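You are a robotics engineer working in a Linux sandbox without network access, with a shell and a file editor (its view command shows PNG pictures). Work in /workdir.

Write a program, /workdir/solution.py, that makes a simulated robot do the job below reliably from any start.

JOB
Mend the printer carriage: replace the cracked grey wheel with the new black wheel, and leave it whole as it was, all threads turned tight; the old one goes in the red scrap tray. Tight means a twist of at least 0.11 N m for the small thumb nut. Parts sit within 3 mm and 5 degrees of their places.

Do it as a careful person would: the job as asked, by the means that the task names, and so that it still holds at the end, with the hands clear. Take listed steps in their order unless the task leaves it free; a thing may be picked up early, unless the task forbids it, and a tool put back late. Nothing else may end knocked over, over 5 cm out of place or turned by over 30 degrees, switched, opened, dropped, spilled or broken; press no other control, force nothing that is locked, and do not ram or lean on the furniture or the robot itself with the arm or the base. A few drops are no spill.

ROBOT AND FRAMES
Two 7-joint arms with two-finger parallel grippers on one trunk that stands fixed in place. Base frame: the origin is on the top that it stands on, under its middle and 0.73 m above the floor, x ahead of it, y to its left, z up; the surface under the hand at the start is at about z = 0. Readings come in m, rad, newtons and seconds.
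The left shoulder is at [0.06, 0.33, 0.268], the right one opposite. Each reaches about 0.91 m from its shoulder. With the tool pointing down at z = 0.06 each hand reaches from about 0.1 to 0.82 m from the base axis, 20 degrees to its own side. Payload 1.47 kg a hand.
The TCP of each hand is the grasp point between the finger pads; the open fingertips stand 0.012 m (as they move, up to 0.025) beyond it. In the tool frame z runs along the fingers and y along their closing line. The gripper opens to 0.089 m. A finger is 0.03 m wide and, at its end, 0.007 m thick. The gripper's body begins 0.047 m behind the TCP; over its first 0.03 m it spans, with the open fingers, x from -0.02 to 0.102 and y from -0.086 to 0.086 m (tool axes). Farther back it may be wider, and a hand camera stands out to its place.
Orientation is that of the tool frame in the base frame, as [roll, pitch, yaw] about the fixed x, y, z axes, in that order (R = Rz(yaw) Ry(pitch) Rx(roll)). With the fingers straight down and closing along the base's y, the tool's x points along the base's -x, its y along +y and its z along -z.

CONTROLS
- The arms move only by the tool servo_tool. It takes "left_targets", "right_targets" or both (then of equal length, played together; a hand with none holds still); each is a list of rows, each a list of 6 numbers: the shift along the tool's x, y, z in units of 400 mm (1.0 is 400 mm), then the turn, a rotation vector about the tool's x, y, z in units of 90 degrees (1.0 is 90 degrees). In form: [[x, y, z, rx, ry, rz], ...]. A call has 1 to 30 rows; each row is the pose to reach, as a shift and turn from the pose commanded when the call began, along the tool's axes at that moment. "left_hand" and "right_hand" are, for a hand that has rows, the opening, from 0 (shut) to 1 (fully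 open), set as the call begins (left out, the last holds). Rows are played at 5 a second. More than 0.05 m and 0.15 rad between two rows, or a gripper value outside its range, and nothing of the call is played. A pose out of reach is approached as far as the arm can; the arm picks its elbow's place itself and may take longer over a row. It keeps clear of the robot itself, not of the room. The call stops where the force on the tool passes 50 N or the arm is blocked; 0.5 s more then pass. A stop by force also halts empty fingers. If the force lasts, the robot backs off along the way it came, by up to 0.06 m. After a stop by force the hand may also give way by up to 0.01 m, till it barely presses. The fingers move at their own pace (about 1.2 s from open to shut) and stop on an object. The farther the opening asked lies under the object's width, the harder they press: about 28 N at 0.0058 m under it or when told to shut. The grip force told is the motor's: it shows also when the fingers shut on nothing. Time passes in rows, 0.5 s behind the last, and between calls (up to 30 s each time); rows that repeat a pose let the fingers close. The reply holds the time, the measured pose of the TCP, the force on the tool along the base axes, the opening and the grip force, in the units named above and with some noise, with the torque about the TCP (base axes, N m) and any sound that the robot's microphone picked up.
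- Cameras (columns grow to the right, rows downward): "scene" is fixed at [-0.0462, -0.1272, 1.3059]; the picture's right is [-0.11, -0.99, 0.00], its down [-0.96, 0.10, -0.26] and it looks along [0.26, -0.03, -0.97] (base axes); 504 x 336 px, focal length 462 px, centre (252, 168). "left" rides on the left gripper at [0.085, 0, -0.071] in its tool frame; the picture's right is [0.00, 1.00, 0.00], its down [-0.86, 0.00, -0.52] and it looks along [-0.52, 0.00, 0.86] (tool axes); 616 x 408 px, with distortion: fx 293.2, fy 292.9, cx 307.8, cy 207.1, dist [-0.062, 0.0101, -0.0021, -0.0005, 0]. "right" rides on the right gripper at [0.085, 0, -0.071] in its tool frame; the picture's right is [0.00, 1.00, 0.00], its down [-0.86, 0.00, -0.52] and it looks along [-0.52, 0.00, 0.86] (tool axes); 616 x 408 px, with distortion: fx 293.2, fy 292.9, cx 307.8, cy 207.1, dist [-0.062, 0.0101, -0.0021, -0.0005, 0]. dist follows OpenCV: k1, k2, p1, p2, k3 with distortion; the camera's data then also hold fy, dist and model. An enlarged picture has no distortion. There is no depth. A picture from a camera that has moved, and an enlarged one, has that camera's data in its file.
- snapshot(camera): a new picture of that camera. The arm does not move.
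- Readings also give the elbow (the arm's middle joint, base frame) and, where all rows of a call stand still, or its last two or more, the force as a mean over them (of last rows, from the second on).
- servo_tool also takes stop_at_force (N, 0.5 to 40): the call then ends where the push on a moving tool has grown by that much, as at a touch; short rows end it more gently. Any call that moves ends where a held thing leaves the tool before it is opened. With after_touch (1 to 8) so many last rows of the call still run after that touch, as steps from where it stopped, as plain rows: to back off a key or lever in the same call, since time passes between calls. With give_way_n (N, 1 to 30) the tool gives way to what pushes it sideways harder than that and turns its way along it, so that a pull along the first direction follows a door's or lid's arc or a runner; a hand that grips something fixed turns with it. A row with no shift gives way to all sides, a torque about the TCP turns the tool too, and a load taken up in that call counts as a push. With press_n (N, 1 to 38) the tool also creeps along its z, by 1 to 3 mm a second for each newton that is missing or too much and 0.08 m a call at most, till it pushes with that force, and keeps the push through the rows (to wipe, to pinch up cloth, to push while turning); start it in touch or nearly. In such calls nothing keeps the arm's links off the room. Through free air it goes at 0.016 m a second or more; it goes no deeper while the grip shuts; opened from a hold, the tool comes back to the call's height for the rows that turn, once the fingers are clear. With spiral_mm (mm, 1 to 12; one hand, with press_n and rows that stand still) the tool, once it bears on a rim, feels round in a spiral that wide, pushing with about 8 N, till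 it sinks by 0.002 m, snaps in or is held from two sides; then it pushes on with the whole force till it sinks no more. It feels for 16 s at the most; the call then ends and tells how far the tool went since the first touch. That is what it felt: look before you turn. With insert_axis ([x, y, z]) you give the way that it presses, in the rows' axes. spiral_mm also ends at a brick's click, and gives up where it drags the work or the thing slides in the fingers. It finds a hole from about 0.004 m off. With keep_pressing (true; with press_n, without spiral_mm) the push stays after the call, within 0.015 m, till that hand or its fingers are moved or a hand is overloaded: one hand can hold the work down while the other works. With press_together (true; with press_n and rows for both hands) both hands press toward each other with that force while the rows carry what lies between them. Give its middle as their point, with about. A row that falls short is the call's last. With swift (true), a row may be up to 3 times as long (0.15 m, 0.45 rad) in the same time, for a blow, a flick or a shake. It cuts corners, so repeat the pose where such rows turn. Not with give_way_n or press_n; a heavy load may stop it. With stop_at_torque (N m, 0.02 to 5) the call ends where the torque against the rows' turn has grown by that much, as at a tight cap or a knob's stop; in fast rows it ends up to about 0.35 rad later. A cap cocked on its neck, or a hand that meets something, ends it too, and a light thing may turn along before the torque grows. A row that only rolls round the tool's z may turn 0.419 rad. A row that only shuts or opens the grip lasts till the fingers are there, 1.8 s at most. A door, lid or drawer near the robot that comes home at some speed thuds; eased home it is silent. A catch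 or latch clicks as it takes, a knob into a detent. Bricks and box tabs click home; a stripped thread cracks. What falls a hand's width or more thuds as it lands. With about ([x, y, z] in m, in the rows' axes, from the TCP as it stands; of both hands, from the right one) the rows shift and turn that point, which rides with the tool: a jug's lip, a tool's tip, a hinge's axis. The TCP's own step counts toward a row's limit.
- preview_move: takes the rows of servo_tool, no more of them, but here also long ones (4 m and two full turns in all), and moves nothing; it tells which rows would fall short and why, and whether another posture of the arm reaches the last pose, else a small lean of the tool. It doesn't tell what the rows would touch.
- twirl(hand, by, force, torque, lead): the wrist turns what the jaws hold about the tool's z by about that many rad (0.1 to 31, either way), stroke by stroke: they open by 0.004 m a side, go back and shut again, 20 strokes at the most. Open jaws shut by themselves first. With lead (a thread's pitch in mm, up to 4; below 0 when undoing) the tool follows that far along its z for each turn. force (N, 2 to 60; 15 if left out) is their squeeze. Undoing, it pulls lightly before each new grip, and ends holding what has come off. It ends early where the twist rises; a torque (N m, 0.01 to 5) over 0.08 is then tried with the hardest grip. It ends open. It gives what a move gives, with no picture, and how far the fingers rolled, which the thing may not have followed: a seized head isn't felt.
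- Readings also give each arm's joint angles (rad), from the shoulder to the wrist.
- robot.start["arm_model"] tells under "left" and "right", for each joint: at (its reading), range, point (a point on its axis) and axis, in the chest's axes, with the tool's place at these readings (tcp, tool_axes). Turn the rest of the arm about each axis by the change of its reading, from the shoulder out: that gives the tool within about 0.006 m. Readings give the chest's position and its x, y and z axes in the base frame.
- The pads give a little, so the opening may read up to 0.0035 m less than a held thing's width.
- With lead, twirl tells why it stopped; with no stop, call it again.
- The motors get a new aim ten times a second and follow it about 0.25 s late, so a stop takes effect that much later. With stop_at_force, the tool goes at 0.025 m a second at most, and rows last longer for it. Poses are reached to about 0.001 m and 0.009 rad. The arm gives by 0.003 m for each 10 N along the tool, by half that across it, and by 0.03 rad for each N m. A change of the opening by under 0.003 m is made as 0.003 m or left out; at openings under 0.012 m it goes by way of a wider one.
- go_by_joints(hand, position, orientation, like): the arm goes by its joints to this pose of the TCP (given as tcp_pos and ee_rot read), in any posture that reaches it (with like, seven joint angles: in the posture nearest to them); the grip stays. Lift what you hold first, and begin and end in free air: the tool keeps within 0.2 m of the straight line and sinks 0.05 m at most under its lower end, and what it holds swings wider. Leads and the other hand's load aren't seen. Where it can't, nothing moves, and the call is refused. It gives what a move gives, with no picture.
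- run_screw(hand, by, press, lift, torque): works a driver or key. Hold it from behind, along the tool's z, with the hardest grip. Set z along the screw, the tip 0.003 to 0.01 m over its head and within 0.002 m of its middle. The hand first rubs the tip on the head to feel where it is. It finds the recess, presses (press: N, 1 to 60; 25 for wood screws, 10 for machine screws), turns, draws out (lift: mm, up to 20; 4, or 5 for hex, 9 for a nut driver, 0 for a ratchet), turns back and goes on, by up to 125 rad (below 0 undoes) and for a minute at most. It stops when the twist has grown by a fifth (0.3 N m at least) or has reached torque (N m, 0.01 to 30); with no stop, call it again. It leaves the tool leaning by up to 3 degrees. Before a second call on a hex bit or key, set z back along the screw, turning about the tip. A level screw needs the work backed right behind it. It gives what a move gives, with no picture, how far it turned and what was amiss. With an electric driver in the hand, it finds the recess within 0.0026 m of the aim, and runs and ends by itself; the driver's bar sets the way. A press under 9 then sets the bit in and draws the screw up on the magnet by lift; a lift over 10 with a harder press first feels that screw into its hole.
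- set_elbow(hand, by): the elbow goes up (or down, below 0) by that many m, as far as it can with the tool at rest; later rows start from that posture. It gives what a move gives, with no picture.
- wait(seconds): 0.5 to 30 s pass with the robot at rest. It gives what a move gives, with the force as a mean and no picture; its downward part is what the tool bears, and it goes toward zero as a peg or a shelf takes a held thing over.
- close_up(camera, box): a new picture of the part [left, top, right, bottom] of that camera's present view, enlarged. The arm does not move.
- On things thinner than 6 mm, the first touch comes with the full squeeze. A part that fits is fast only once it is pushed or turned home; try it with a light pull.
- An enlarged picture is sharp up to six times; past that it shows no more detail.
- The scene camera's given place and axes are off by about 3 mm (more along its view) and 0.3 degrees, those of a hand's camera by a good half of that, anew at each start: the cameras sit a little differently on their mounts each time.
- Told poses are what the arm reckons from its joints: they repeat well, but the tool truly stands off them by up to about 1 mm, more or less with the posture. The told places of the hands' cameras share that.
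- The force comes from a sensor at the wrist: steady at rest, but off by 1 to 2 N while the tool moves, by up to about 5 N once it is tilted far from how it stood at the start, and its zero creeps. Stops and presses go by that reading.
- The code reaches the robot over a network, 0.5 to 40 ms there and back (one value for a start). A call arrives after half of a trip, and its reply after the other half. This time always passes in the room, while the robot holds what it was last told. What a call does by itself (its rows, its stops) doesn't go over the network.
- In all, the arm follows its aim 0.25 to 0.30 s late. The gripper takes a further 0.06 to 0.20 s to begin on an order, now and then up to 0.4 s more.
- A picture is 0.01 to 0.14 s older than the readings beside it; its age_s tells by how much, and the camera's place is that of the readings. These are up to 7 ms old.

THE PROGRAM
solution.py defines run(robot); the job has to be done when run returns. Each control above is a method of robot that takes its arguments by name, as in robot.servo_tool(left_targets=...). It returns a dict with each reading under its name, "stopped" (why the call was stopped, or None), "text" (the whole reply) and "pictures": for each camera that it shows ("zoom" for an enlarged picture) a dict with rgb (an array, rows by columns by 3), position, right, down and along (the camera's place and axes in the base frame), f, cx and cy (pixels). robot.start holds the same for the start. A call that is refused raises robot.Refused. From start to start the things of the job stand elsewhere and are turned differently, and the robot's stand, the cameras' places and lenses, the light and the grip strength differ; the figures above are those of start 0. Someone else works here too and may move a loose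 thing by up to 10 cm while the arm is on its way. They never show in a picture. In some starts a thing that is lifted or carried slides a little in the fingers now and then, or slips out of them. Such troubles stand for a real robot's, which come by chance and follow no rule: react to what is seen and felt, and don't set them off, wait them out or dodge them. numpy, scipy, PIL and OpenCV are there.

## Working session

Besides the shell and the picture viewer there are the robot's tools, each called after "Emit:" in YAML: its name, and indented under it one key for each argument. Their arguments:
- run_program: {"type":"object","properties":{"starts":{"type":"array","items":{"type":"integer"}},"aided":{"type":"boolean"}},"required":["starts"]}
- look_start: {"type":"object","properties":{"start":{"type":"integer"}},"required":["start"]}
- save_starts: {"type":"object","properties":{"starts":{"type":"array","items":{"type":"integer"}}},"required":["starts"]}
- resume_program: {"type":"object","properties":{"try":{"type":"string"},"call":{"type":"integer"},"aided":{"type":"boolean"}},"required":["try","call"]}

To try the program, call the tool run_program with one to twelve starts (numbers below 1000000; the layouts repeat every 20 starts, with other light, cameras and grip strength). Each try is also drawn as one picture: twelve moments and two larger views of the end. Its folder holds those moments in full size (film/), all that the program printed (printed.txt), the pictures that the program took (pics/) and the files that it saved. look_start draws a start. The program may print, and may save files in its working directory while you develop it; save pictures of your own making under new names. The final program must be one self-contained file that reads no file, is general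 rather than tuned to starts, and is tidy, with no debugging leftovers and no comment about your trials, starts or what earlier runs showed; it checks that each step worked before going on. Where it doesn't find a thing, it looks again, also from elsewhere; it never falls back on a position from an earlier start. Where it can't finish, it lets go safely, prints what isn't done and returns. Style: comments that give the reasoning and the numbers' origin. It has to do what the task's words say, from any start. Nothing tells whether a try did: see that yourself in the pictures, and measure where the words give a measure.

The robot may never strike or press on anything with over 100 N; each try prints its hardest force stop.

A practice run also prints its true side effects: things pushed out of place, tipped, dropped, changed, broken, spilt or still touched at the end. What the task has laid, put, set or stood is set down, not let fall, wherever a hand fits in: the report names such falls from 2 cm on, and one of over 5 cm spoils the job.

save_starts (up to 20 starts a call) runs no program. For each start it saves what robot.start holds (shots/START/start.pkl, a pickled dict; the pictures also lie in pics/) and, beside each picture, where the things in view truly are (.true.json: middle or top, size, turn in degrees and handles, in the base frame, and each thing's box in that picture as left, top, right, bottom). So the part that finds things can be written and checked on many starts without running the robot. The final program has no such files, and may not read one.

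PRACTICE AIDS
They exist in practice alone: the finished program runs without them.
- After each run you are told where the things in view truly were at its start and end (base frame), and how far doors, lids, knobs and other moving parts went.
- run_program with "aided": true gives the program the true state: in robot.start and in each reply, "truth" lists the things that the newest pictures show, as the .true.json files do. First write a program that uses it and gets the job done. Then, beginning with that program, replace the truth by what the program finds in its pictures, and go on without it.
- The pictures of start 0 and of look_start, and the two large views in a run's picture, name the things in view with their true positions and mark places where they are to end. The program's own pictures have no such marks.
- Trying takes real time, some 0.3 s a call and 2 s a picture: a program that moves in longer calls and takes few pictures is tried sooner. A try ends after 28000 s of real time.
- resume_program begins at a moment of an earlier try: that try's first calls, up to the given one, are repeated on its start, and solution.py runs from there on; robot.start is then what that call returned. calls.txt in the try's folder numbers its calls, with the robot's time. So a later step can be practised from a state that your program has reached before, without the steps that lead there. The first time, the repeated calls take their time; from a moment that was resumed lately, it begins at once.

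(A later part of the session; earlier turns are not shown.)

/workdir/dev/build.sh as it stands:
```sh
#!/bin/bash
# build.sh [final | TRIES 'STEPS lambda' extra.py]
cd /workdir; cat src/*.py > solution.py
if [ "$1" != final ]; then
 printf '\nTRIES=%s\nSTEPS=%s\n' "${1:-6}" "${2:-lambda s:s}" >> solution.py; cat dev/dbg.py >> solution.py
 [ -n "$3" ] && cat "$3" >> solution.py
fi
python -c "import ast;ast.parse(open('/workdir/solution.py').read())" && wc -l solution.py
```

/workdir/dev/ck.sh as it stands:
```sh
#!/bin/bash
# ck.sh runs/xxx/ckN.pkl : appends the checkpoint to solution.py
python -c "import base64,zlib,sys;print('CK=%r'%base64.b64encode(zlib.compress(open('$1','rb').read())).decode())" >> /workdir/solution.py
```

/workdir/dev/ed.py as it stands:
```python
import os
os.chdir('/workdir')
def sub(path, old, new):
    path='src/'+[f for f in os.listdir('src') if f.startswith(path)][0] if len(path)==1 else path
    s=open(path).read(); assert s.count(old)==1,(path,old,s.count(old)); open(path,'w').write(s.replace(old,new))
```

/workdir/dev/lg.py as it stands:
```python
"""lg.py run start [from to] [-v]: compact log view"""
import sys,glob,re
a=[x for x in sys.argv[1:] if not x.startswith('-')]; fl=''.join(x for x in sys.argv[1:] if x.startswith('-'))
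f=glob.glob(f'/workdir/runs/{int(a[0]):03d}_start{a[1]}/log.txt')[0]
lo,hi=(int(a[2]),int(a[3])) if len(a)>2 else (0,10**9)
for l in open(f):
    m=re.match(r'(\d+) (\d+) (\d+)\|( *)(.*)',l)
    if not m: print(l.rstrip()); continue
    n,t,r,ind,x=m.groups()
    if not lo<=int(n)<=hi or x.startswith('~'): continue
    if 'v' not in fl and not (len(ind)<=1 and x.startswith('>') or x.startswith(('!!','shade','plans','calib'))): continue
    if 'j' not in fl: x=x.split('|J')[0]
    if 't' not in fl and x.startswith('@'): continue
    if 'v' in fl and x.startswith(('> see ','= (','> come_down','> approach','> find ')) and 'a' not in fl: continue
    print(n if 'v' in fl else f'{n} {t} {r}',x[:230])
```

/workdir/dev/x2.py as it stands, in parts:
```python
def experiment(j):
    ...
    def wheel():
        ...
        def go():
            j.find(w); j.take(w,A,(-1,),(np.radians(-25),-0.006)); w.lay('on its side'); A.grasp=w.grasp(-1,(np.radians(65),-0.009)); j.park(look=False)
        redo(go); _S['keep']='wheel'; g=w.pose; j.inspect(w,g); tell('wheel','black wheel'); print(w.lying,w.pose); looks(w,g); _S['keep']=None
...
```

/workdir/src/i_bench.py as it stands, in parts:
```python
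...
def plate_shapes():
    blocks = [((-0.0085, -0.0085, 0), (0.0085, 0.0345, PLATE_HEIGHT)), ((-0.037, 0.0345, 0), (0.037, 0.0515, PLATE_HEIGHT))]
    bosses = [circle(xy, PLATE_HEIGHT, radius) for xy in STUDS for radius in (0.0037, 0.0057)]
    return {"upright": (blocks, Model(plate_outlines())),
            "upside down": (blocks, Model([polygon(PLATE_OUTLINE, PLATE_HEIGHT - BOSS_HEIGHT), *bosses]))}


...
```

```bash
cd /workdir; python - <<'E'
exec(open('/workdir/dev/ed.py').read())
sub('i','for radius in (0.0037, 0.0057)]','for radius in (0.004, 0.0057)]')
s=open('dev/x2.py').read()
s=s.replace("(np.radians(-25),-0.006)","(np.radians(-25),0.008)")
open('dev/x2.py','w').write(s)
E
cat dev/dbg.py; cat src/g_arm.py
```

```text
# ======== development wrapper ========
import time as _time, traceback as _tb
_log=open('log.txt','w',buffering=1); _t0=_time.time(); _S={'clock':0,'n':0,'depth':0,'truth':None}
np.set_printoptions(suppress=True,linewidth=200,precision=4)
def L(*a): print(f"{_S['n']} {_S['clock']:.0f} {_time.time()-_t0:.0f}|"+' '*_S['depth'],*a,file=_log)
def _f(x):
    if isinstance(x,(Thing,Arm)): return x.name
    if isinstance(x,np.ndarray): return str(x.round(4)) if x.ndim==1 else f'<yaw {np.degrees(yaw_of(x)):.0f} z {x[:,2].round(2)}>' if x.shape==(3,3) else '<arr>'
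    if isinstance(x,(float,np.floating)): return f'{x:.4f}'
    if isinstance(x,tuple): return '('+', '.join(map(_f,x))+')'
    if isinstance(x,list): return f'<{len(x)}>'
    if isinstance(x,(int,str,bool,np.bool_)) or x is None: return str(x)[:20]
    return '.'
def _trace(cls,name,m='>'):
    f=getattr(cls,name)
    def g(self,*a,**k):
        L(m,name,getattr(self,'name',''),*map(_f,a)); _S['depth']+=1
        try:
            r=f(self,*a,**k)
            if r is not None and not isinstance(r,View): L('=' if m=='>' else '~',_f(r))
            return r
        except Stuck as e:
            if not hasattr(e,'told'): L('!!',e); e.told=1
            raise
        finally: _S['depth']-=1
    setattr(cls,name,g)
for n in 'find_all survey try_places find see see_on_stud see_in_hand approach come_down calibrate grab pick_up fetch set_down park shift go_home turn_over take inspect make_room hold let_go loosen tighten run_nut unscrew screw_down draw_off lift_off take_off pick_out_old in_tray scrap thread_on put_on'.split():
    if hasattr(Job,n): _trace(Job,n)
for n in 'travel jump'.split(): _trace(Arm,n,'~')
_call=Arm.call
def call(self,control,**k):
    t=_time.time(); _S['n']+=1; r=_call(self,control,**k); _S['clock']=r.get('clock',_S['clock']); h=self.name
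    if control in('snapshot','close_up'):
        tr=[(x['name'].split()[-1][:2] if 'grey' not in x['name'] else 'GW')+' '+','.join(str(round(v*1000)) for v in x.get('centre',x.get('top')))+f"/{x.get('yaw',0):.0f}"+(f"/t{x['tilt']}" if x.get('tilt') else '') for x in r.get('truth',[]) if any(w in x['name'] for w in('head','nut','wheel','back plate','tray'))]
        L('@',control[:4],h[0],' '.join(tr))
    else:
        ex=[l for l in r['text'].split('\n') if not l.startswith(('left_','right_','chest','clock')) and 'joints allow' not in l]
        o={a:(round(b,3) if isinstance(b,float) else b) for a,b in k.items() if 'targets' not in a and a not in('position','orientation','like','hand')}
        if h+'_targets' in k: o['n']=len(k[h+'_targets'])
        c=lambda v,m=1,d=1:','.join(f'{x*m:.{d}f}' for x in v)
        L('#',control[:2],h[0],' '.join(f'{a.split("_")[-1]}={b}' for a,b in o.items()),'P',c(r[h+'_tcp_pos'],1000),f'{np.degrees(yaw_of(self.frame)):.0f}','F',c(r.get(h+'_mean force',r[h+'_wrist_force'])),'T',r[h+'_torque'][2],'w',r[h+'_width'],' '.join(ex)[:300],'|J',c(r[h+'_joint angles'],1,2))
    return r
Arm.call=call
_fit=fit
def fit(view,model,pose,free,reach=0.0,turn=0.0):
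    p,s=_fit(view,model,pose,free,reach,turn); L('fit',','.join(f'{x*1000:.1f}' for x in p[:3]),f'{np.degrees(p[5]):.1f}','d',','.join(f'{x*1000:.1f}' for x in p-pose),f's {s:.2f}'); return p,s
_cal=calibrate
def calibrate(v,m,p):
    e,q=_cal(v,m,p); L('calib',(e*1000).round(2),q.round(4)); return e,q
_ts=tyre_shade
def tyre_shade(v,p):
    s=_ts(v,p); L('shade',round(s,2)); return s
_plans=Job.plans
def plans(self,pose):
    P=_plans(self,pose); L('plans',pose.round(3),[(p.worker.name[0],p.side,int(np.degrees(p.slope)+.5),round(float(p.gap)*1000)) for p in P[:8]]); return P
Job.plans=plans
_att=Job.attempt
import pickle as _pk
def _save(j):
    T=j.things; ix=lambda x,l:None if x is None else l.index(x)
    st={k:v for k,v in j.arm.robot.start.items() if k not in('pictures','truth')}; st['pictures']=getattr(j,'_pics',None) or {h:dict(j.arm.robot.start['pictures'][h],rgb=None) for h in('left','right')}
    _pk.dump(dict(start=getattr(j,'_start',st),things=[{k:v for k,v in t.__dict__.items() if k in('pose','foot','last_seen','stud','lying')} for t in T],
      arms=[dict(mount_error=a.mount_error,table_z=a.table_z,calibrated=a.calibrated,aim=a.aim,grasp=a.grasp,load=ix(a.load,T)) for a in j.arms],
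      H=j.room.heights,bare=j.bare,boards=[b.__dict__ for b in j.boards],surveys=j.surveys,arm=ix(j.arm,j.arms),worker=ix(j.worker,j.arms),home=j.home,
      loose=[ix(n,T) for n in j.loose],tight=[ix(n,T) for n in j.tight],step=_S.get('step',0),n=_S['n']),open(f"ck{_S['n']}.pkl",'wb'))
def _restore(robot,S):
    st=dict(S['start']); st['pictures']={h:dict(p,rgb=np.zeros((408,616,3),np.uint8)) for h,p in st['pictures'].items()}
    j=Job(SimpleNamespace(start=st)); j._start=S['start']; j._pics=S['start']['pictures']; T=j.things
    for t,d in zip(T,S['things']): t.__dict__.update(d)
    for a,d in zip(j.arms,S['arms']): a.__dict__.update(d); a.robot=robot; a.load=None if d['load'] is None else T[d['load']]
    j.arm.readings.update(robot.start); j.bare,j.surveys,j.home=S['bare'],S['surveys'],S['home']; j.boards=[]
    for d in S['boards']: x=Board.__new__(Board); x.__dict__.update(d); j.boards.append(x)
    j.set_room(S['H']); j.arm=j.arms[S['arm']]; j.worker=None if S['worker'] is None else j.arms[S['worker']]
    j.loose,j.tight=[T[i] for i in S['loose']],[T[i] for i in S['tight']]; _S['n'],_S['step']=S['n'],S['step']
    return j
def attempt(self,step,tries=TRIES):
    _save(self); r=_att(self,step,tries); _S['step']=_S.get('step',0)+1; return r
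Job.attempt=attempt
_steps=Job.steps
Job.steps=lambda self:STEPS(_steps(self))
_run=run
def run(robot):
    try:
        if 'CK' in globals():
            import base64,zlib; S=_pk.loads(zlib.decompress(base64.b64decode(CK))); j=_restore(robot,S)
            if 'experiment' in globals(): experiment(j)
            else:
                try:
                    for _,step in j.steps()[S['step']:]: j.attempt(step)
                except Stuck as e: print('Not done',e)
                j.clear_away()
        else: _run(robot)
    except Exception: L(_tb.format_exc()); print(_tb.format_exc()[-500:])
    print(f"calls {_S['n']} clock {_S['clock']} real {_time.time()-_t0:.0f}")

# ----------------------------------------------------------------------------
# An arm with its hand and camera
# ----------------------------------------------------------------------------

ROLL_LIMIT = 2.8  # joint 7 ends at 3.05 rad, and the arm swings its elbow before it gets there
LEAST_GAP = 0.004
SQUEEZE = 0.006   # an opening this far under a thing's width gives the full 28 N
CARRY_Z = 0.145   # with the TCP this high, a held part passes 0.02 m over the nuts
HIGH_Z = 0.36     # and from here, a move by the joints that sinks 0.05 m still clears the leaflets


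class Stuck(Exception):
    """A step can't be done as planned."""


class Arm:
    def __init__(self, robot, name, readings):
        self.robot, self.name, self.readings = robot, name, readings  # both arms share the readings
        self.kinematics = Kinematics(robot.start, name)
        self.side = 1 if name == "left" else -1
        self.rest_joints = self.kinematics.inverse(at((0.33, 0.49 * self.side), HIGH_Z), tool_frame(self.side * np.pi / 2))
        self.other = self.room = None
        self.load = self.grasp = None  # the thing it holds, and that thing's origin and axes in the tool frame
        self.mount_error, self.table_z, self.calibrated = np.zeros(6), 0.0, False
        self.lens = View(robot.start["pictures"][name], self.position, self.frame, ())
        self.aim = self.position, self.frame  # the commanded pose, which rows count from

    position = property(lambda self: np.array(self.readings[self.name + "_tcp_pos"], float))
    frame = property(lambda self: Rotation.from_euler("xyz", self.readings[self.name + "_ee_rot"]).as_matrix())
    joints = property(lambda self: np.array(self.readings[self.name + "_joint angles"], float))
    width = property(lambda self: float(self.readings[self.name + "_width"]))

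    def call(self, control, **arguments):
        try:
            reply = getattr(self.robot, control)(**arguments)
        except self.robot.Refused as refusal:
            raise Stuck(f"the robot refused a move: {refusal}") from None
        self.readings.update(reply)
        return reply

    def aimed(self, position, frame, stopped):
        """Keeps track of the commanded pose.

        The joints move in steps, which scatter the tool by 0.3 mm round its aim; making up for each reading would
        double that. So a reading only pulls the reckoned aim a little, unless it is far off or the call was stopped.
        """
        shift, turn = self.position - position, Rotation.from_matrix(self.frame @ frame.T).as_rotvec()
        share = 1.0 if stopped or np.linalg.norm(shift) > 0.0015 or np.linalg.norm(turn) > 0.02 else 0.3
        self.aim = position + share * shift, rot(share * turn) @ frame

    # ---- camera

    def view(self, picture, past_load):
        hiders = list(hand_shape(round(self.width, 3))[0][:6])
        if not past_load:  # of the hand, only the fingers come between the camera and its load, and they are 0.012 m thick
            hiders = [((-0.016, y, -0.03), (0.016, y + 0.012, 0.025)) for y in (self.width / 2, -self.width / 2 - 0.012)]
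        elif self.load:
            origin, axes = self.grasp
            for corners in (origin + self.load.corners() @ axes.T).reshape(-1, 8, 3):
                hiders.append((corners.min(0) - 0.002, corners.max(0) + 0.002))
        return View(picture, self.position, self.frame, hiders).mounted(self.mount_error)

    def snapshot(self):
        return self.view(self.call("snapshot", camera=self.name)["pictures"][self.name], True)

    def close_up(self, model, pose, margin, past_load=True):
        """An enlarged picture of where a model's outline should be, and `margin` m round it."""
        lens, local = self.lens, (placed(pose, model.outline[:, 0]) - self.position) @ self.frame
        points = lens.position + local @ lens.frame.T
        pixels, size = lens.project(points), np.array([lens.width, lens.height])
        pad = margin * lens.focal[0] / np.linalg.norm(points - lens.origin, axis=1).min()
        # Past six times the picture gets no sharper.
        half = size / 2 * np.clip(((np.ptp(pixels, axis=0) + 2 * pad) / size).max(), 1 / 6, 1)
        middle = np.clip((pixels.min(0) + pixels.max(0)) / 2, half, size - half)
        box = [int(round(edge)) for edge in (*(middle - half), *(middle + half))]
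        return self.view(self.call("close_up", camera=self.name, box=box)["pictures"]["zoom"], past_load)

    # ---- plain moves

    def rows(self, steps, width=None, **options):
        """Plays rows of (shift in m, turn in rad), in the tool's axes. Tells whether the call was stopped."""
        options[self.name + "_targets"] = (np.array(steps, float) / ([0.4] * 3 + [np.pi / 2] * 3)).tolist()
        if width is not None:
            options[self.name + "_hand"] = float(np.clip(width / FULL_OPEN, 0, 1))
        stopped, (position, frame) = bool(self.call("servo_tool", **options)["stopped"]), self.aim
        if np.any(steps):
            self.aimed(position + frame @ steps[-1][:3], frame @ rot(steps[-1][3:]), stopped)
        # A held thing keeps the jaws within 0.0035 m of its width; empty jaws go on to the opening asked.
        if self.load and self.width < self.load.width - 0.0045:
            thing, self.load = self.load, None
            thing.last_seen = self.position[:2]
            raise Stuck(f"the {thing.name} slipped out of the fingers")
        return stopped

    def grip(self, width):
        self.rows([np.zeros(6)], width)

    def bearing(self):
        """The upward force on the tool, as a mean at rest."""
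        self.rows([np.zeros(6)] * 3)
        return self.readings.get(self.name + "_mean force", self.readings[self.name + "_wrist_force"])[2]

    def follow(self, poses, width=None, **options):
        """Plays poses as rows, twenty to a call so that no call turns the tool by half a turn."""
        for first in range(0, len(poses), 20):
            position, frame = self.aim
            steps = [np.r_[(p - position) @ frame, Rotation.from_matrix(frame.T @ f).as_rotvec()]
                     for p, f in poses[first:first + 20]]
            if self.rows(steps, width, **options):
                return True
        return False

    def move(self, position, frame=None, width=None, step=0.03, **options):
        """A short straight move that has to go through."""
        frame = self.aim[1] if frame is None else frame
        if self.follow(line(*self.aim, position, frame, step), width, **options):
            raise Stuck(f"the {self.name} hand met something")

    def shift(self, by, **options):
        self.move(self.aim[0] + by, **options)

    def settle(self, position, frame, width=None, **options):
        """Goes to a pose, and again if it is off by more than the joints' steps account for."""
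        for _ in range(3):
            self.move(position, frame, width, **options)
            if np.linalg.norm(self.position - position) < 0.0008 and np.abs(self.frame - frame).max() < 0.009:
                return

    def feel_down(self, depth, force=4.0):
        """Goes down till it touches, and tells whether it did. At 6 mm a second, the late stop adds about 5 N."""
        here, frame = self.aim
        return self.follow(line(here, frame, here - depth * UP, frame, 0.0012), stop_at_force=force)

    def roll(self, angle, width=None, sink=0.0, lead=0.0, step=0.4, **options):
        """Sets the jaws, gives them 0.6 s, and rolls; the tool goes down by `sink` first, and then by `lead` a rad."""
        angles = np.linspace(0, angle, int(np.ceil(abs(angle) / step)) + 1)[1:]
        waiting = [np.zeros(6)] * (0 if width is None else 3) + [[0, 0, sink, 0, 0, 0]] * (sink != 0)
        return self.rows(waiting + [[0, 0, sink + lead * a, 0, 0, a] for a in angles], width, **options)

    def twirl(self, by, force, torque):
        """Turns the nut between the jaws by one short stroke, with the hardest grip if it is stiff."""
        reply = self.call("twirl", hand=self.name, by=by, force=force, torque=torque, lead=float(np.copysign(1000 * PITCH, by)))
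        self.aim = self.position, self.frame
        return reply["text"]

    def load_pose(self, grasp=None):
        origin, axes = grasp or self.grasp
        axes = self.frame @ axes
        lean = swing(UP, axes[:, 2])
        return np.r_[self.position + self.frame @ origin, lean[:2], yaw_of(rot(lean).T @ axes)]

    def carry(self, thing, pose):
        """Notes that the hand holds a thing, and how."""
        self.load, self.grasp = thing, grasp_of(pose, self.position, self.frame)
        thing.pose = thing.foot = None

    # ---- moves that are checked against the room

    def stance(self, joints=None, width=None):
        return Stance(self.kinematics, self.joints if joints is None else joints, self.width if width is None else width)

    def gap(self, joints, other, width=None, skip=()):
        stance = self.stance(joints, width)
        return min(self.room.gap(stance, skip), stance.gap_to_arm(other))

    def clear_poses(self, poses, width, skip=(), rise=0.045):
        """The tool poses that are clear, also `rise` farther back, with the other arm at rest; roomy and near ones first."""
        found, other = [], self.other.stance(self.other.rest_joints)
        for position, frame in poses:
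            low = self.kinematics.inverse(position, frame)
            high = None if low is None else self.kinematics.inverse(position - rise * frame[:, 2], frame, low)
            if high is None or max(abs(low[6]), abs(high[6])) > ROLL_LIMIT:
                continue
            gap = min(self.gap(joints, other, width, skip) for joints in (low, high))
            if gap >= LEAST_GAP:
                merit = min(gap, 0.02) - 0.001 * abs(high[6] - self.joints[6]) - 0.0005 * abs(high[6])
                found.append((merit, (position, frame)))
        return [pose for _, pose in sorted(found, key=lambda item: -item[0])]

    def path_gap(self, poses, joints, other, width, skip=()):
        least = np.inf
        for position, frame in poses:
            ahead = self.kinematics.inverse(position, frame, joints)
            if ahead is None or abs(ahead[6] - joints[6]) > 1.0 or abs(ahead[6]) > max(3.0, abs(joints[6]) + 0.02):
                return -1.0
            joints, least = ahead, min(least, self.gap(ahead, other, width, skip))
            if least < 0:
                break
        return least

    def way_to(self, position, frame, width, skip):
        """Up, across and down: at the lowest level that keeps 0.012 m clear, else the clearest way, else None."""
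        (here, facing), other, best = self.aim, self.other.stance(), (0.001, None)
        goal = self.kinematics.inverse(position, frame, self.joints)
        if goal is None or self.gap(goal, other, width, skip) < 0.001:
            return None
        # A way that begins or ends in a tight spot can't be asked to be any clearer than that.
        enough = min(0.012, *(self.gap(joints, other, width, skip) - 0.001 for joints in (self.joints, goal)))
        far = np.linalg.norm((position - here)[:2]) > 0.02
        low = max(here[2], position[2], CARRY_Z if far else 0.0)
        levels = [low] + [z for z in (0.2, 0.26, 0.34) if z > low + 0.01]
        for detour, level, long_way in itertools.product((False, True), levels, (False, True)):
            stops = [(here, facing), (at(here, level), facing), (at(position, level), frame), (position, frame)]
            if detour:  # round the mast and the arm's own column, by way of the open middle
                stops.insert(2, (at((0.33, (here[1] + position[1]) / 2), level), facing))
            legs = [line(*a, *b, 0.035, long_way and b[1] is not a[1]) for a, b in zip(stops, stops[1:])
                    if np.linalg.norm(a[0] - b[0]) > 0.002 or a[1] is not b[1]]
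            gap = self.path_gap(sum(legs, []), self.joints, other, width, skip)
            if gap > best[0]:
                best = (gap, legs)
                if gap >= enough:
                    break
        return best[1]

    def travel(self, goals, width=None, skip=()):
        """Goes to the first of the tool poses that has a clear way. Tells whether there was one."""
        width = None if self.load else width
        for position, frame in goals:
            if self.position[2] > 0.3 and np.linalg.norm((position - self.position)[:2]) > 0.15:
                # Over long ways the servo lets the elbow stray, so come in by the joints.
                over = self.kinematics.inverse(at(position, HIGH_Z), frame)
                self.jump([] if over is None else [[over]])
            legs = self.way_to(position, frame, max(self.width, width or 0), skip)
            if legs is None:
                continue
            for leg in legs:
                careful = {"stop_at_force": 8} if leg[-1][0][2] < 0.12 else {}
                if self.follow(leg, width, **careful):
                    raise Stuck(f"the {self.name} hand met something on its way")
            return True
        return False

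    def hover(self, xy, z, yaws=ALL_ROUND):
        """Goes where its camera looks down on a place: right over it if there is room, else beside it or higher."""
        def goals():
            for level, beside in itertools.product((z, (z + HIGH_Z) / 2, HIGH_Z), (0.0, 0.08, -0.05)):
                poses = [(at(xy, level) - beside * frame[:, 0], frame) for frame in map(tool_frame, yaws)]
                yield from self.clear_poses(poses, FULL_OPEN, rise=0.0)[:2]

        return self.travel(goals(), FULL_OPEN)

    def jump(self, ways):
        """Goes by the joints along the clearest of the ways (lists of joint angles). Tells whether it got there."""
        other = self.other.stance()

        def clearance(way):
            return min(self.gap(a + (b - a) * k, other) for a, b in zip([self.joints, *way], way)
                       for k in np.linspace(0, 1, int(np.abs(b - a).max() / 0.08) + 2)[1:])

        gaps = [min(clearance(way), 0.03) for way in ways]
        if max(gaps, default=0) < 0.002:
            return False
        for joints in ways[int(np.argmax(gaps))]:
            position, frame = self.kinematics.forward(joints)[:2]
            try:
                stopped = self.call("go_by_joints", hand=self.name, position=position.tolist(), like=joints.tolist(),
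                                    orientation=Rotation.from_matrix(frame).as_euler("xyz").tolist())["stopped"]
            except Stuck:  # close to the other arm, the robot's own planner may find no way
                return False
            self.aimed(position, frame, stopped)
            if stopped:
                raise Stuck(f"the {self.name} arm met something on its way")
        return True

    def stops_above(self, joints):
        """Lists of postures that may lie between a low posture and the rest posture."""
        position, frame = self.kinematics.forward(joints)[:2]
        lifted = [self.kinematics.inverse(at(position, z) - back * frame[:, 2], frame, joints)
                  for z in (0.2, 0.33) for back in (0.0, 0.06) if z > position[2]]
        lifted = [[j] for j in lifted if j is not None and abs(j[6] - joints[6]) < 1.0]
        middle = self.kinematics.inverse(at((0.33, 0.2 * self.side), HIGH_Z + 0.05), tool_frame(self.side * np.pi / 2))
        return lifted + [[]] + [stops + [middle] for stops in lifted + [[]]]

    def rest(self):
        """Goes to its own side, high up: by the joints, if need be after a first leg by rows. Tells whether it is there."""
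        def jump():
            return self.jump([stops + [self.rest_joints] for stops in self.stops_above(self.joints)])

        if np.abs(self.joints - self.rest_joints).max() < 0.15 or jump():
            return True
        here, frame = self.aim
        aside = [at(here + k * (self.kinematics.forward(self.rest_joints)[0] - here), z) for k in (0.6, 0.3, 0) for z in (0.29, 0.22)]
        return any(self.travel([(position, frame)]) and jump() for position in aside)


def swing(a, b):
    """The shortest turn from one direction to another."""
    axis = np.cross(a, b)
    return axis * np.arctan2(np.linalg.norm(axis), a @ b) / max(np.linalg.norm(axis), 1e-9)


def line(position, frame, to_position, to_frame, step, long_way=False):
    """Poses along a straight move, `step` m and 0.13 rad apart at most; `long_way` rolls the other way round."""
    lean = swing(frame[:, 2], to_frame[:, 2])
    roll = yaw_of((rot(lean) @ frame).T @ to_frame)
    if long_way:
        roll -= np.copysign(2 * np.pi, roll)
    count = max(np.linalg.norm(to_position - position) / step, np.hypot(np.linalg.norm(lean), roll) / 0.13, 1)
    return [(position + (to_position - position) * k, rot(lean * k) @ frame @ rot_z(roll * k))
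            for k in np.linspace(0, 1, int(np.ceil(count)) + 1)[1:]]
```

```bash
cd /workdir; dev/build.sh 6 'lambda s:s' dev/x2.py && dev/ck.sh runs/020_start34/ck297.pkl
```

```text
2291 solution.py
```

Emit:
resume_program:
  try: "020_start34"
  call: 297
  aided: true

```text
start 34: the program ran to its end; ended at 624 s after 41 calls; force stops 0; side effects: none; picture: runs/025_start34/film.png
truly, at the start (base frame, m): print head middle [0.135, -0.117, 0.044], turned -90.0 degrees; black wheel middle [0.331, -0.233, 0.005], turned 70.0 degrees; black wheel middle [0.167, -0.089, 0.059], turned -90.0 degrees; back plate middle [0.146, -0.117, 0.07], turned -90.0 degrees; small thumb nut middle [0.124, -0.117, 0.084], turned -90.0 degrees; small thumb nut middle [0.167, -0.089, 0.084], turned -90.0 degrees; small thumb nut middle [0.167, -0.145, 0.084], turned -90.0 degrees; cracked grey wheel middle [0.124, -0.117, 0.059], turned -90.0 degrees; red scrap tray top [0.369, -0.141, 0.004], turned -97.0 degrees; leaflet middle [0.559, -0.252, 0.133], turned -94.0 degrees; red scrap tray middle [0.369, -0.141, 0.012], turned -97.0 degrees; resin bishop middle [0.445, 0.17, 0.028], turned 180.0 degrees; resin pawn middle [0.37, 0.17, 0.022], turned 180.0 degrees; brown flat box left back ear middle [0.395, -0.688, 0.002], turned to 0.0 degrees (shut 90.0, open 0.0); brown flat box left side middle [0.283, -0.688, 0.002], turned to 0.0 degrees (shut 90.0, open 0.0); resin rook middle [0.425, 0.245, 0.025], turned 180.0 degrees
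truly, at the end (base frame, m): print head middle [0.192, -0.127, 0.044], turned -60.0 degrees; black wheel middle [0.331, -0.233, 0.005], turned 70.0 degrees; black wheel middle [0.206, -0.087, 0.059], turned -60.0 degrees; black wheel middle [0.234, -0.135, 0.059], turned -60.0 degrees; back plate middle [0.279, 0.041, 0.006], turned -45.0 degrees; small thumb nut middle [0.276, -0.044, 0.011], turned 36.0 degrees; small thumb nut middle [0.26, -0.199, 0.007], turned 35.0 degrees; small thumb nut middle [0.2, -0.019, 0.007], turned 67.0 degrees; cracked grey wheel middle [0.182, -0.132, 0.059], turned -60.0 degrees; red scrap tray top [0.369, -0.141, 0.004], turned -97.0 degrees; red scrap tray middle [0.369, -0.141, 0.012], turned -97.0 degrees; corner post middle [0.305, 0.195, 0.035], turned -90.0 degrees; corner post middle [0.24, 0.195, 0.035], turned -90.0 degrees; resin pawn middle [0.37, 0.17, 0.022], turned 180.0 degrees; resin bishop middle [0.445, 0.17, 0.028], turned 180.0 degrees; corner post middle [0.305, 0.26, 0.035], turned 0.0 degrees
truly, parts that move: brown flat box left back ear turns from 90 (shut) to 0 (open) degrees: 0 at the start, 0 to 0 on the way, 0 at the end; brown flat box left side turns from 90 (shut) to 0 (open) degrees: 0 at the start, 0 to 0 on the way, 0 at the end
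 lying upside down
mishap the thumb nut 1 slipped out of the fingers
 lying on its side
mishap the right hand can't get at the thumb nut 1
 lying on its side
mishap the right hand can't get at the thumb nut 1
on its side [ 0.2763 -0.0457  0.      0.      0.      3.7763]
nut 325 [([0.276, -0.044, 0.011], 36.0, 90), ([0.26, -0.199, 0.007], 35.0, 0), ([0.2, -0.019, 0.007], 67.0, 0)]
mishap the right hand can't get at the thumb nut 1
mishap the right hand can't get at the thumb nut 1
mishap the right hand can't get at the thumb nut 1
nut held 338 [([0.276, -0.044, 0.011], 36.0, 90), ([0.26, -0.199, 0.007], 35.0, 0), ([0.2, -0.019, 0.007], 67.0, 0)]
f()
         ~^^
  File "solution.py", line 2268, in nut
    n.pose=None; redo(lambda:j.fetch(n,A)); tell('nut held','nut'); j.park(); print('parked',n.pose)
                                                                    ~~~~~~^^
  File "solution.py", line 2164, in g
    r=f(self,*a,**k)
  File "solution.py", line 1712, in park
    middle = (part.corners().min(0) + part.corners().max(0)) / 2 * [1, 1, 0]
              ^^^^^^^^^^^^
AttributeError: 'NoneType' object has no attribute 'corners'

calls 338 clock 624.0 real 90
```

```bash
cd /workdir; python dev/lg.py 25 34 297 340 -v | cut -c1-190 | head -120
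```

```text
297 > turn_over  thumb nut 1 right
297 > take  thumb nut 1 right (-1) (-0.1745, -0.0090)
297 > pick_up  thumb nut 1 (-1) ((-0.1745, -0.0090))
298 # se r hand=0.382 n=3 P 275.7,36.7,144.6 45 F 0.6,0.2,-1.0 T 0.01 w 0.0345  
299 # se r hand=0.382 n=3 P 296.7,-44.1,145.2 45 F 0.9,0.3,-1.5 T -0.01 w 0.0345  
300 # se r force=8 hand=0.382 n=2 P 297.5,-43.1,87.7 45 F 0.0,0.3,-1.3 T 0.02 w 0.0345  
301 fit 280.1,-59.8,-0.2 -164.9 d -0.0,0.1,0.0,0.0,0.0,0.0 s 1.00
302 # se r force=8 n=1 P 294.0,-46.5,87.6 45 F 0.5,0.4,-1.3 T -0.01 w 0.0345  
303 # se r force=8 n=1 P 293.4,-45.7,63.0 45 F 0.5,0.3,-1.4 T 0.0 w 0.0345  
304 # se r force=8 n=2 P 289.8,-50.2,32.3 45 F 0.5,0.2,-1.3 T -0.01 w 0.0345  
305 # se r force=8 n=1 P 289.3,-50.5,28.9 45 F 0.3,0.2,-1.3 T 0.0 w 0.0345  
305 > grab  thumb nut 1 [ 0.2801 -0.0598 -0.0002  0.      0.     -2.8782]
306 # se r hand=0.18 n=1 P 289.5,-50.5,28.9 45 F 0.4,0.4,-1.3 T 0.0 w 0.0219  
307 # se r n=2 P 292.8,-46.7,68.2 45 F 0.2,0.2,-1.6 T 0.0 w 0.0147 stopped in row 2 (right hand): the held thing left the tool; the commanded pose is now the measured one 
307 !! the thumb nut 1 slipped out of the fingers
307 > let_go 
308 # se r hand=0.382 n=1 P 292.8,-46.6,68.1 45 F 0.3,0.3,-1.5 T 0.0 w 0.0339  
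309 # se r n=1 P 294.9,-44.1,88.1 45 F 0.4,0.3,-1.5 T 0.0 w 0.0339  
310 # se r n=2 P 294.3,-44.2,144.8 45 F 0.3,0.4,-1.7 T 0.0 w 0.0339  
311 # se r hand=0.381 n=1 P 294.4,-44.5,170.5 45 F 0.4,0.4,-1.5 T 0.01 w 0.0339  
312 # se r hand=0.381 n=5 P 186.1,-147.6,169.7 60 F 0.4,0.7,-1.2 T 0.0 w 0.0339  
313 fit 182.6,-133.6,-0.1 -59.8 d 0.4,-0.9,-0.0,0.0,0.0,4.2 s 0.83
313 fit 182.6,-133.5,-0.1 -59.8 d 0.4,-0.8,-0.0,0.0,0.0,3.5 s 0.75
314 # se r hand=1.0 n=4 P 187.0,-147.3,300.2 60 F 0.4,0.6,-1.0 T 0.0 w 0.0888  
315 # se r hand=1.0 n=5 P 292.1,-46.8,299.4 60 F 0.4,0.6,-0.9 T 0.0 w 0.0888  
317 # se r hand=1.0 n=9 P 292.2,-47.3,299.7 120 F 0.3,0.5,-1.4 T 0.0 w 0.0888  
319 # se r hand=1.0 n=9 P 292.1,-46.5,300.1 60 F 0.3,0.7,-1.1 T 0.0 w 0.0888  
320 > try_places  thumb nut 1 <3>
320 > inspect  thumb nut 1 [ 0.275 -0.045  0.     0.     0.     0.   ]
321 # se r hand=1.0 n=1 P 275.7,-44.8,300.9 60 F 0.5,0.7,-1.1 T 0.0 w 0.0888  
322 # se r hand=1.0 n=3 P 274.4,-45.6,199.4 60 F 0.6,0.6,-1.2 T 0.01 w 0.0888  
323 fit 281.6,-46.9,0.0 0.0 d 6.6,-1.9,0.0,0.0,0.0,0.0 s 0.29
323 fit 279.8,-43.6,0.0 0.0 d 4.8,1.4,0.0,0.0,0.0,0.0 s 0.34
323 fit 280.6,-44.9,0.0 16.4 d 5.6,0.1,0.0,0.0,0.0,286.6 s 0.29
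323 fit 276.1,-45.8,0.0 36.4 d 1.1,-0.8,0.0,0.0,0.0,111.6 s 0.79
323 fit 280.6,-42.3,0.0 39.3 d 5.6,2.7,0.0,0.0,0.0,-360.4 s 0.53
323 fit 282.9,-45.8,0.0 77.2 d 7.9,-0.8,0.0,0.0,0.0,-223.7 s 0.24
323 fit 276.8,-48.2,0.0 137.1 d 1.8,-3.2,0.0,0.0,0.0,298.3 s 0.28
323 fit 276.6,-48.8,0.0 134.2 d 1.6,-3.8,0.0,0.0,0.0,-275.7 s 0.36
323 fit 277.5,-41.0,0.0 196.5 d 2.5,4.0,0.0,0.0,0.0,287.7 s 0.26
323 fit 273.8,-42.5,0.0 216.4 d -1.2,2.5,0.0,0.0,0.0,110.9 s 0.56
323 fit 278.0,-39.2,0.0 219.5 d 3.0,5.8,0.0,0.0,0.0,-357.3 s 0.41
323 fit 280.1,-46.4,0.0 288.8 d 5.1,-1.4,0.0,0.0,0.0,328.5 s 0.24
323 fit 280.0,-45.5,0.0 291.2 d 5.0,-0.5,0.0,0.0,0.0,-154.4 s 0.24
323 fit 278.8,-43.5,0.0 319.3 d 3.8,1.5,0.0,0.0,0.0,-185.9 s 0.20
323 > turn_over  thumb nut 1 right
323 > take  thumb nut 1 right (-1) (-0.1745, -0.0090)
323 > pick_up  thumb nut 1 (-1) ((-0.1745, -0.0090))
323 !! the right hand can't get at the thumb nut 1
323 > let_go 
323 > turn_over  thumb nut 1 right
323 > take  thumb nut 1 right (-1) (-0.1745, -0.0090)
323 > pick_up  thumb nut 1 (-1) ((-0.1745, -0.0090))
323 !! the right hand can't get at the thumb nut 1
323 > let_go 
323 > inspect  thumb nut 1 [ 0.2761 -0.0458  0.      0.      0.      0.6352]
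324 # se r hand=1.0 n=1 P 275.9,-45.9,199.8 60 F 0.6,0.4,-1.1 T 0.0 w 0.0888  
325 fit 280.1,-43.4,0.0 36.4 d 3.9,2.4,0.0,0.0,0.0,0.0 s 0.31
325 fit 281.6,-46.7,0.0 36.4 d 5.5,-1.0,0.0,0.0,0.0,0.0 s 0.30
325 fit 280.4,-39.9,0.0 20.8 d 4.2,5.9,0.0,0.0,0.0,362.5 s 0.25
325 fit 274.0,-42.5,0.0 36.3 d -2.2,3.3,0.0,0.0,0.0,110.8 s 0.57
325 fit 278.2,-39.1,0.0 39.4 d 2.1,6.7,0.0,0.0,0.0,-360.3 s 0.44
325 fit 280.8,-46.0,0.0 106.0 d 4.6,-0.2,0.0,0.0,0.0,279.8 s 0.24
325 fit 280.2,-45.6,0.0 112.0 d 4.1,0.2,0.0,0.0,0.0,-139.6 s 0.25
325 fit 275.8,-45.1,0.0 145.8 d -0.4,0.7,0.0,0.0,0.0,-73.0 s 0.28
325 fit 281.9,-44.2,0.0 196.8 d 5.8,1.6,0.0,0.0,0.0,292.6 s 0.26
325 fit 276.3,-45.7,0.0 216.4 d 0.2,0.1,0.0,0.0,0.0,111.1 s 0.78
325 fit 280.8,-42.2,0.0 219.6 d 4.6,3.6,0.0,0.0,0.0,-356.2 s 0.56
325 fit 278.8,-42.2,0.0 287.2 d 2.6,3.6,0.0,0.0,0.0,299.4 s 0.24
325 fit 276.9,-48.6,0.0 314.7 d 0.8,-2.9,0.0,0.0,0.0,257.3 s 0.30
325 fit 276.9,-48.6,0.0 314.8 d 0.8,-2.9,0.0,0.0,0.0,-265.9 s 0.31
325 > fetch  thumb nut 1 right
326 # se r hand=0.998 n=4 P 186.2,-148.6,199.8 60 F 1.0,0.6,-1.5 T 0.0 w 0.0888  
327 # se r hand=0.998 n=1 P 186.9,-149.2,170.1 60 F 0.4,0.5,-0.8 T 0.0 w 0.0888  
328 fit 182.7,-133.5,-0.1 -59.8 d 0.1,0.0,-0.0,0.0,0.0,-0.1 s 0.84
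328 fit 182.7,-133.5,-0.1 -59.8 d 0.1,0.0,-0.0,0.0,0.0,-0.5 s 0.72
329 # se r hand=1.0 n=4 P 186.5,-148.9,300.1 60 F 0.3,0.2,-1.0 T 0.0 w 0.0888  
330 # se r hand=1.0 n=4 P 275.4,-45.6,300.8 60 F 0.5,0.3,-1.2 T 0.01 w 0.0888  
332 # se r hand=1.0 n=9 P 275.4,-45.6,300.0 120 F 0.4,0.5,-1.4 T 0.01 w 0.0888  
334 # se r hand=1.0 n=9 P 275.8,-45.4,299.9 60 F 0.4,0.3,-1.4 T 0.0 w 0.0888  
335 > try_places  thumb nut 1 <3>
335 > inspect  thumb nut 1 [ 0.275 -0.045  0.     0.     0.     0.   ]
336 # se r hand=1.0 n=1 P 275.3,-44.6,299.8 60 F 0.4,0.4,-1.1 T 0.0 w 0.0888  
337 # se r hand=1.0 n=3 P 274.7,-45.2,200.2 60 F 0.6,0.4,-1.1 T 0.0 w 0.0888  
338 fit 280.0,-43.7,0.0 0.0 d 5.0,1.3,0.0,0.0,0.0,0.0 s 0.28
338 fit 280.7,-42.9,0.0 0.0 d 5.7,2.1,0.0,0.0,0.0,0.0 s 0.29
338 fit 279.8,-40.7,0.0 18.4 d 4.8,4.3,0.0,0.0,0.0,321.5 s 0.26
338 fit 273.9,-42.8,0.0 36.4 d -1.1,2.2,0.0,0.0,0.0,111.0 s 0.56
338 fit 278.8,-38.8,0.0 40.4 d 3.8,6.2,0.0,0.0,0.0,-341.9 s 0.33
338 fit 280.2,-46.7,0.0 105.1 d 5.2,-1.7,0.0,0.0,0.0,263.0 s 0.20
338 fit 280.0,-45.9,0.0 113.8 d 5.0,-0.9,0.0,0.0,0.0,-108.3 s 0.23
338 fit 275.6,-45.5,0.0 146.2 d 0.6,-0.5,0.0,0.0,0.0,-66.2 s 0.28
338 fit 281.5,-44.6,0.0 199.8 d 6.5,0.4,0.0,0.0,0.0,345.3 s 0.30
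338 fit 276.3,-46.0,0.0 216.4 d 1.3,-1.0,0.0,0.0,0.0,111.9 s 0.78
338 fit 281.3,-41.9,0.0 220.4 d 6.3,3.1,0.0,0.0,0.0,-341.9 s 0.44
338 fit 275.1,-44.2,0.0 290.9 d 0.1,0.8,0.0,0.0,0.0,365.0 s 0.26
338 fit 276.9,-48.8,0.0 316.0 d 1.9,-3.8,0.0,0.0,0.0,278.8 s 0.29
338 fit 277.0,-48.7,0.0 315.0 d 2.0,-3.7,0.0,0.0,0.0,-262.7 s 0.26
338 > turn_over  thumb nut 1 right
338 > take  thumb nut 1 right (-1) (-0.1745, -0.0090)
338 > pick_up  thumb nut 1 (-1) ((-0.1745, -0.0090))
338 !! the right hand can't get at the thumb nut 1
338 > let_go 
338 > fetch  thumb nut 1 right
338 > turn_over  thumb nut 1 right
338 > take  thumb nut 1 right (-1) (-0.1745, -0.0090)
338 > pick_up  thumb nut 1 (-1) ((-0.1745, -0.0090))
338 !! the right hand can't get at the thumb nut 1
338 > let_go 
338 > fetch  thumb nut 1 right
338 > turn_over  thumb nut 1 right
338 > take  thumb nut 1 right (-1) (-0.1745, -0.0090)
338 > pick_up  thumb nut 1 (-1) ((-0.1745, -0.0090))
338 !! the right hand can't get at the thumb nut 1
338 > let_go 
338 > park 
338 Traceback (most recent call last):
  File "solution.py", line 2231, in run
    if 'experiment' in globals(): experiment(j)
                                  ~~~~~~~~~~^^^
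```

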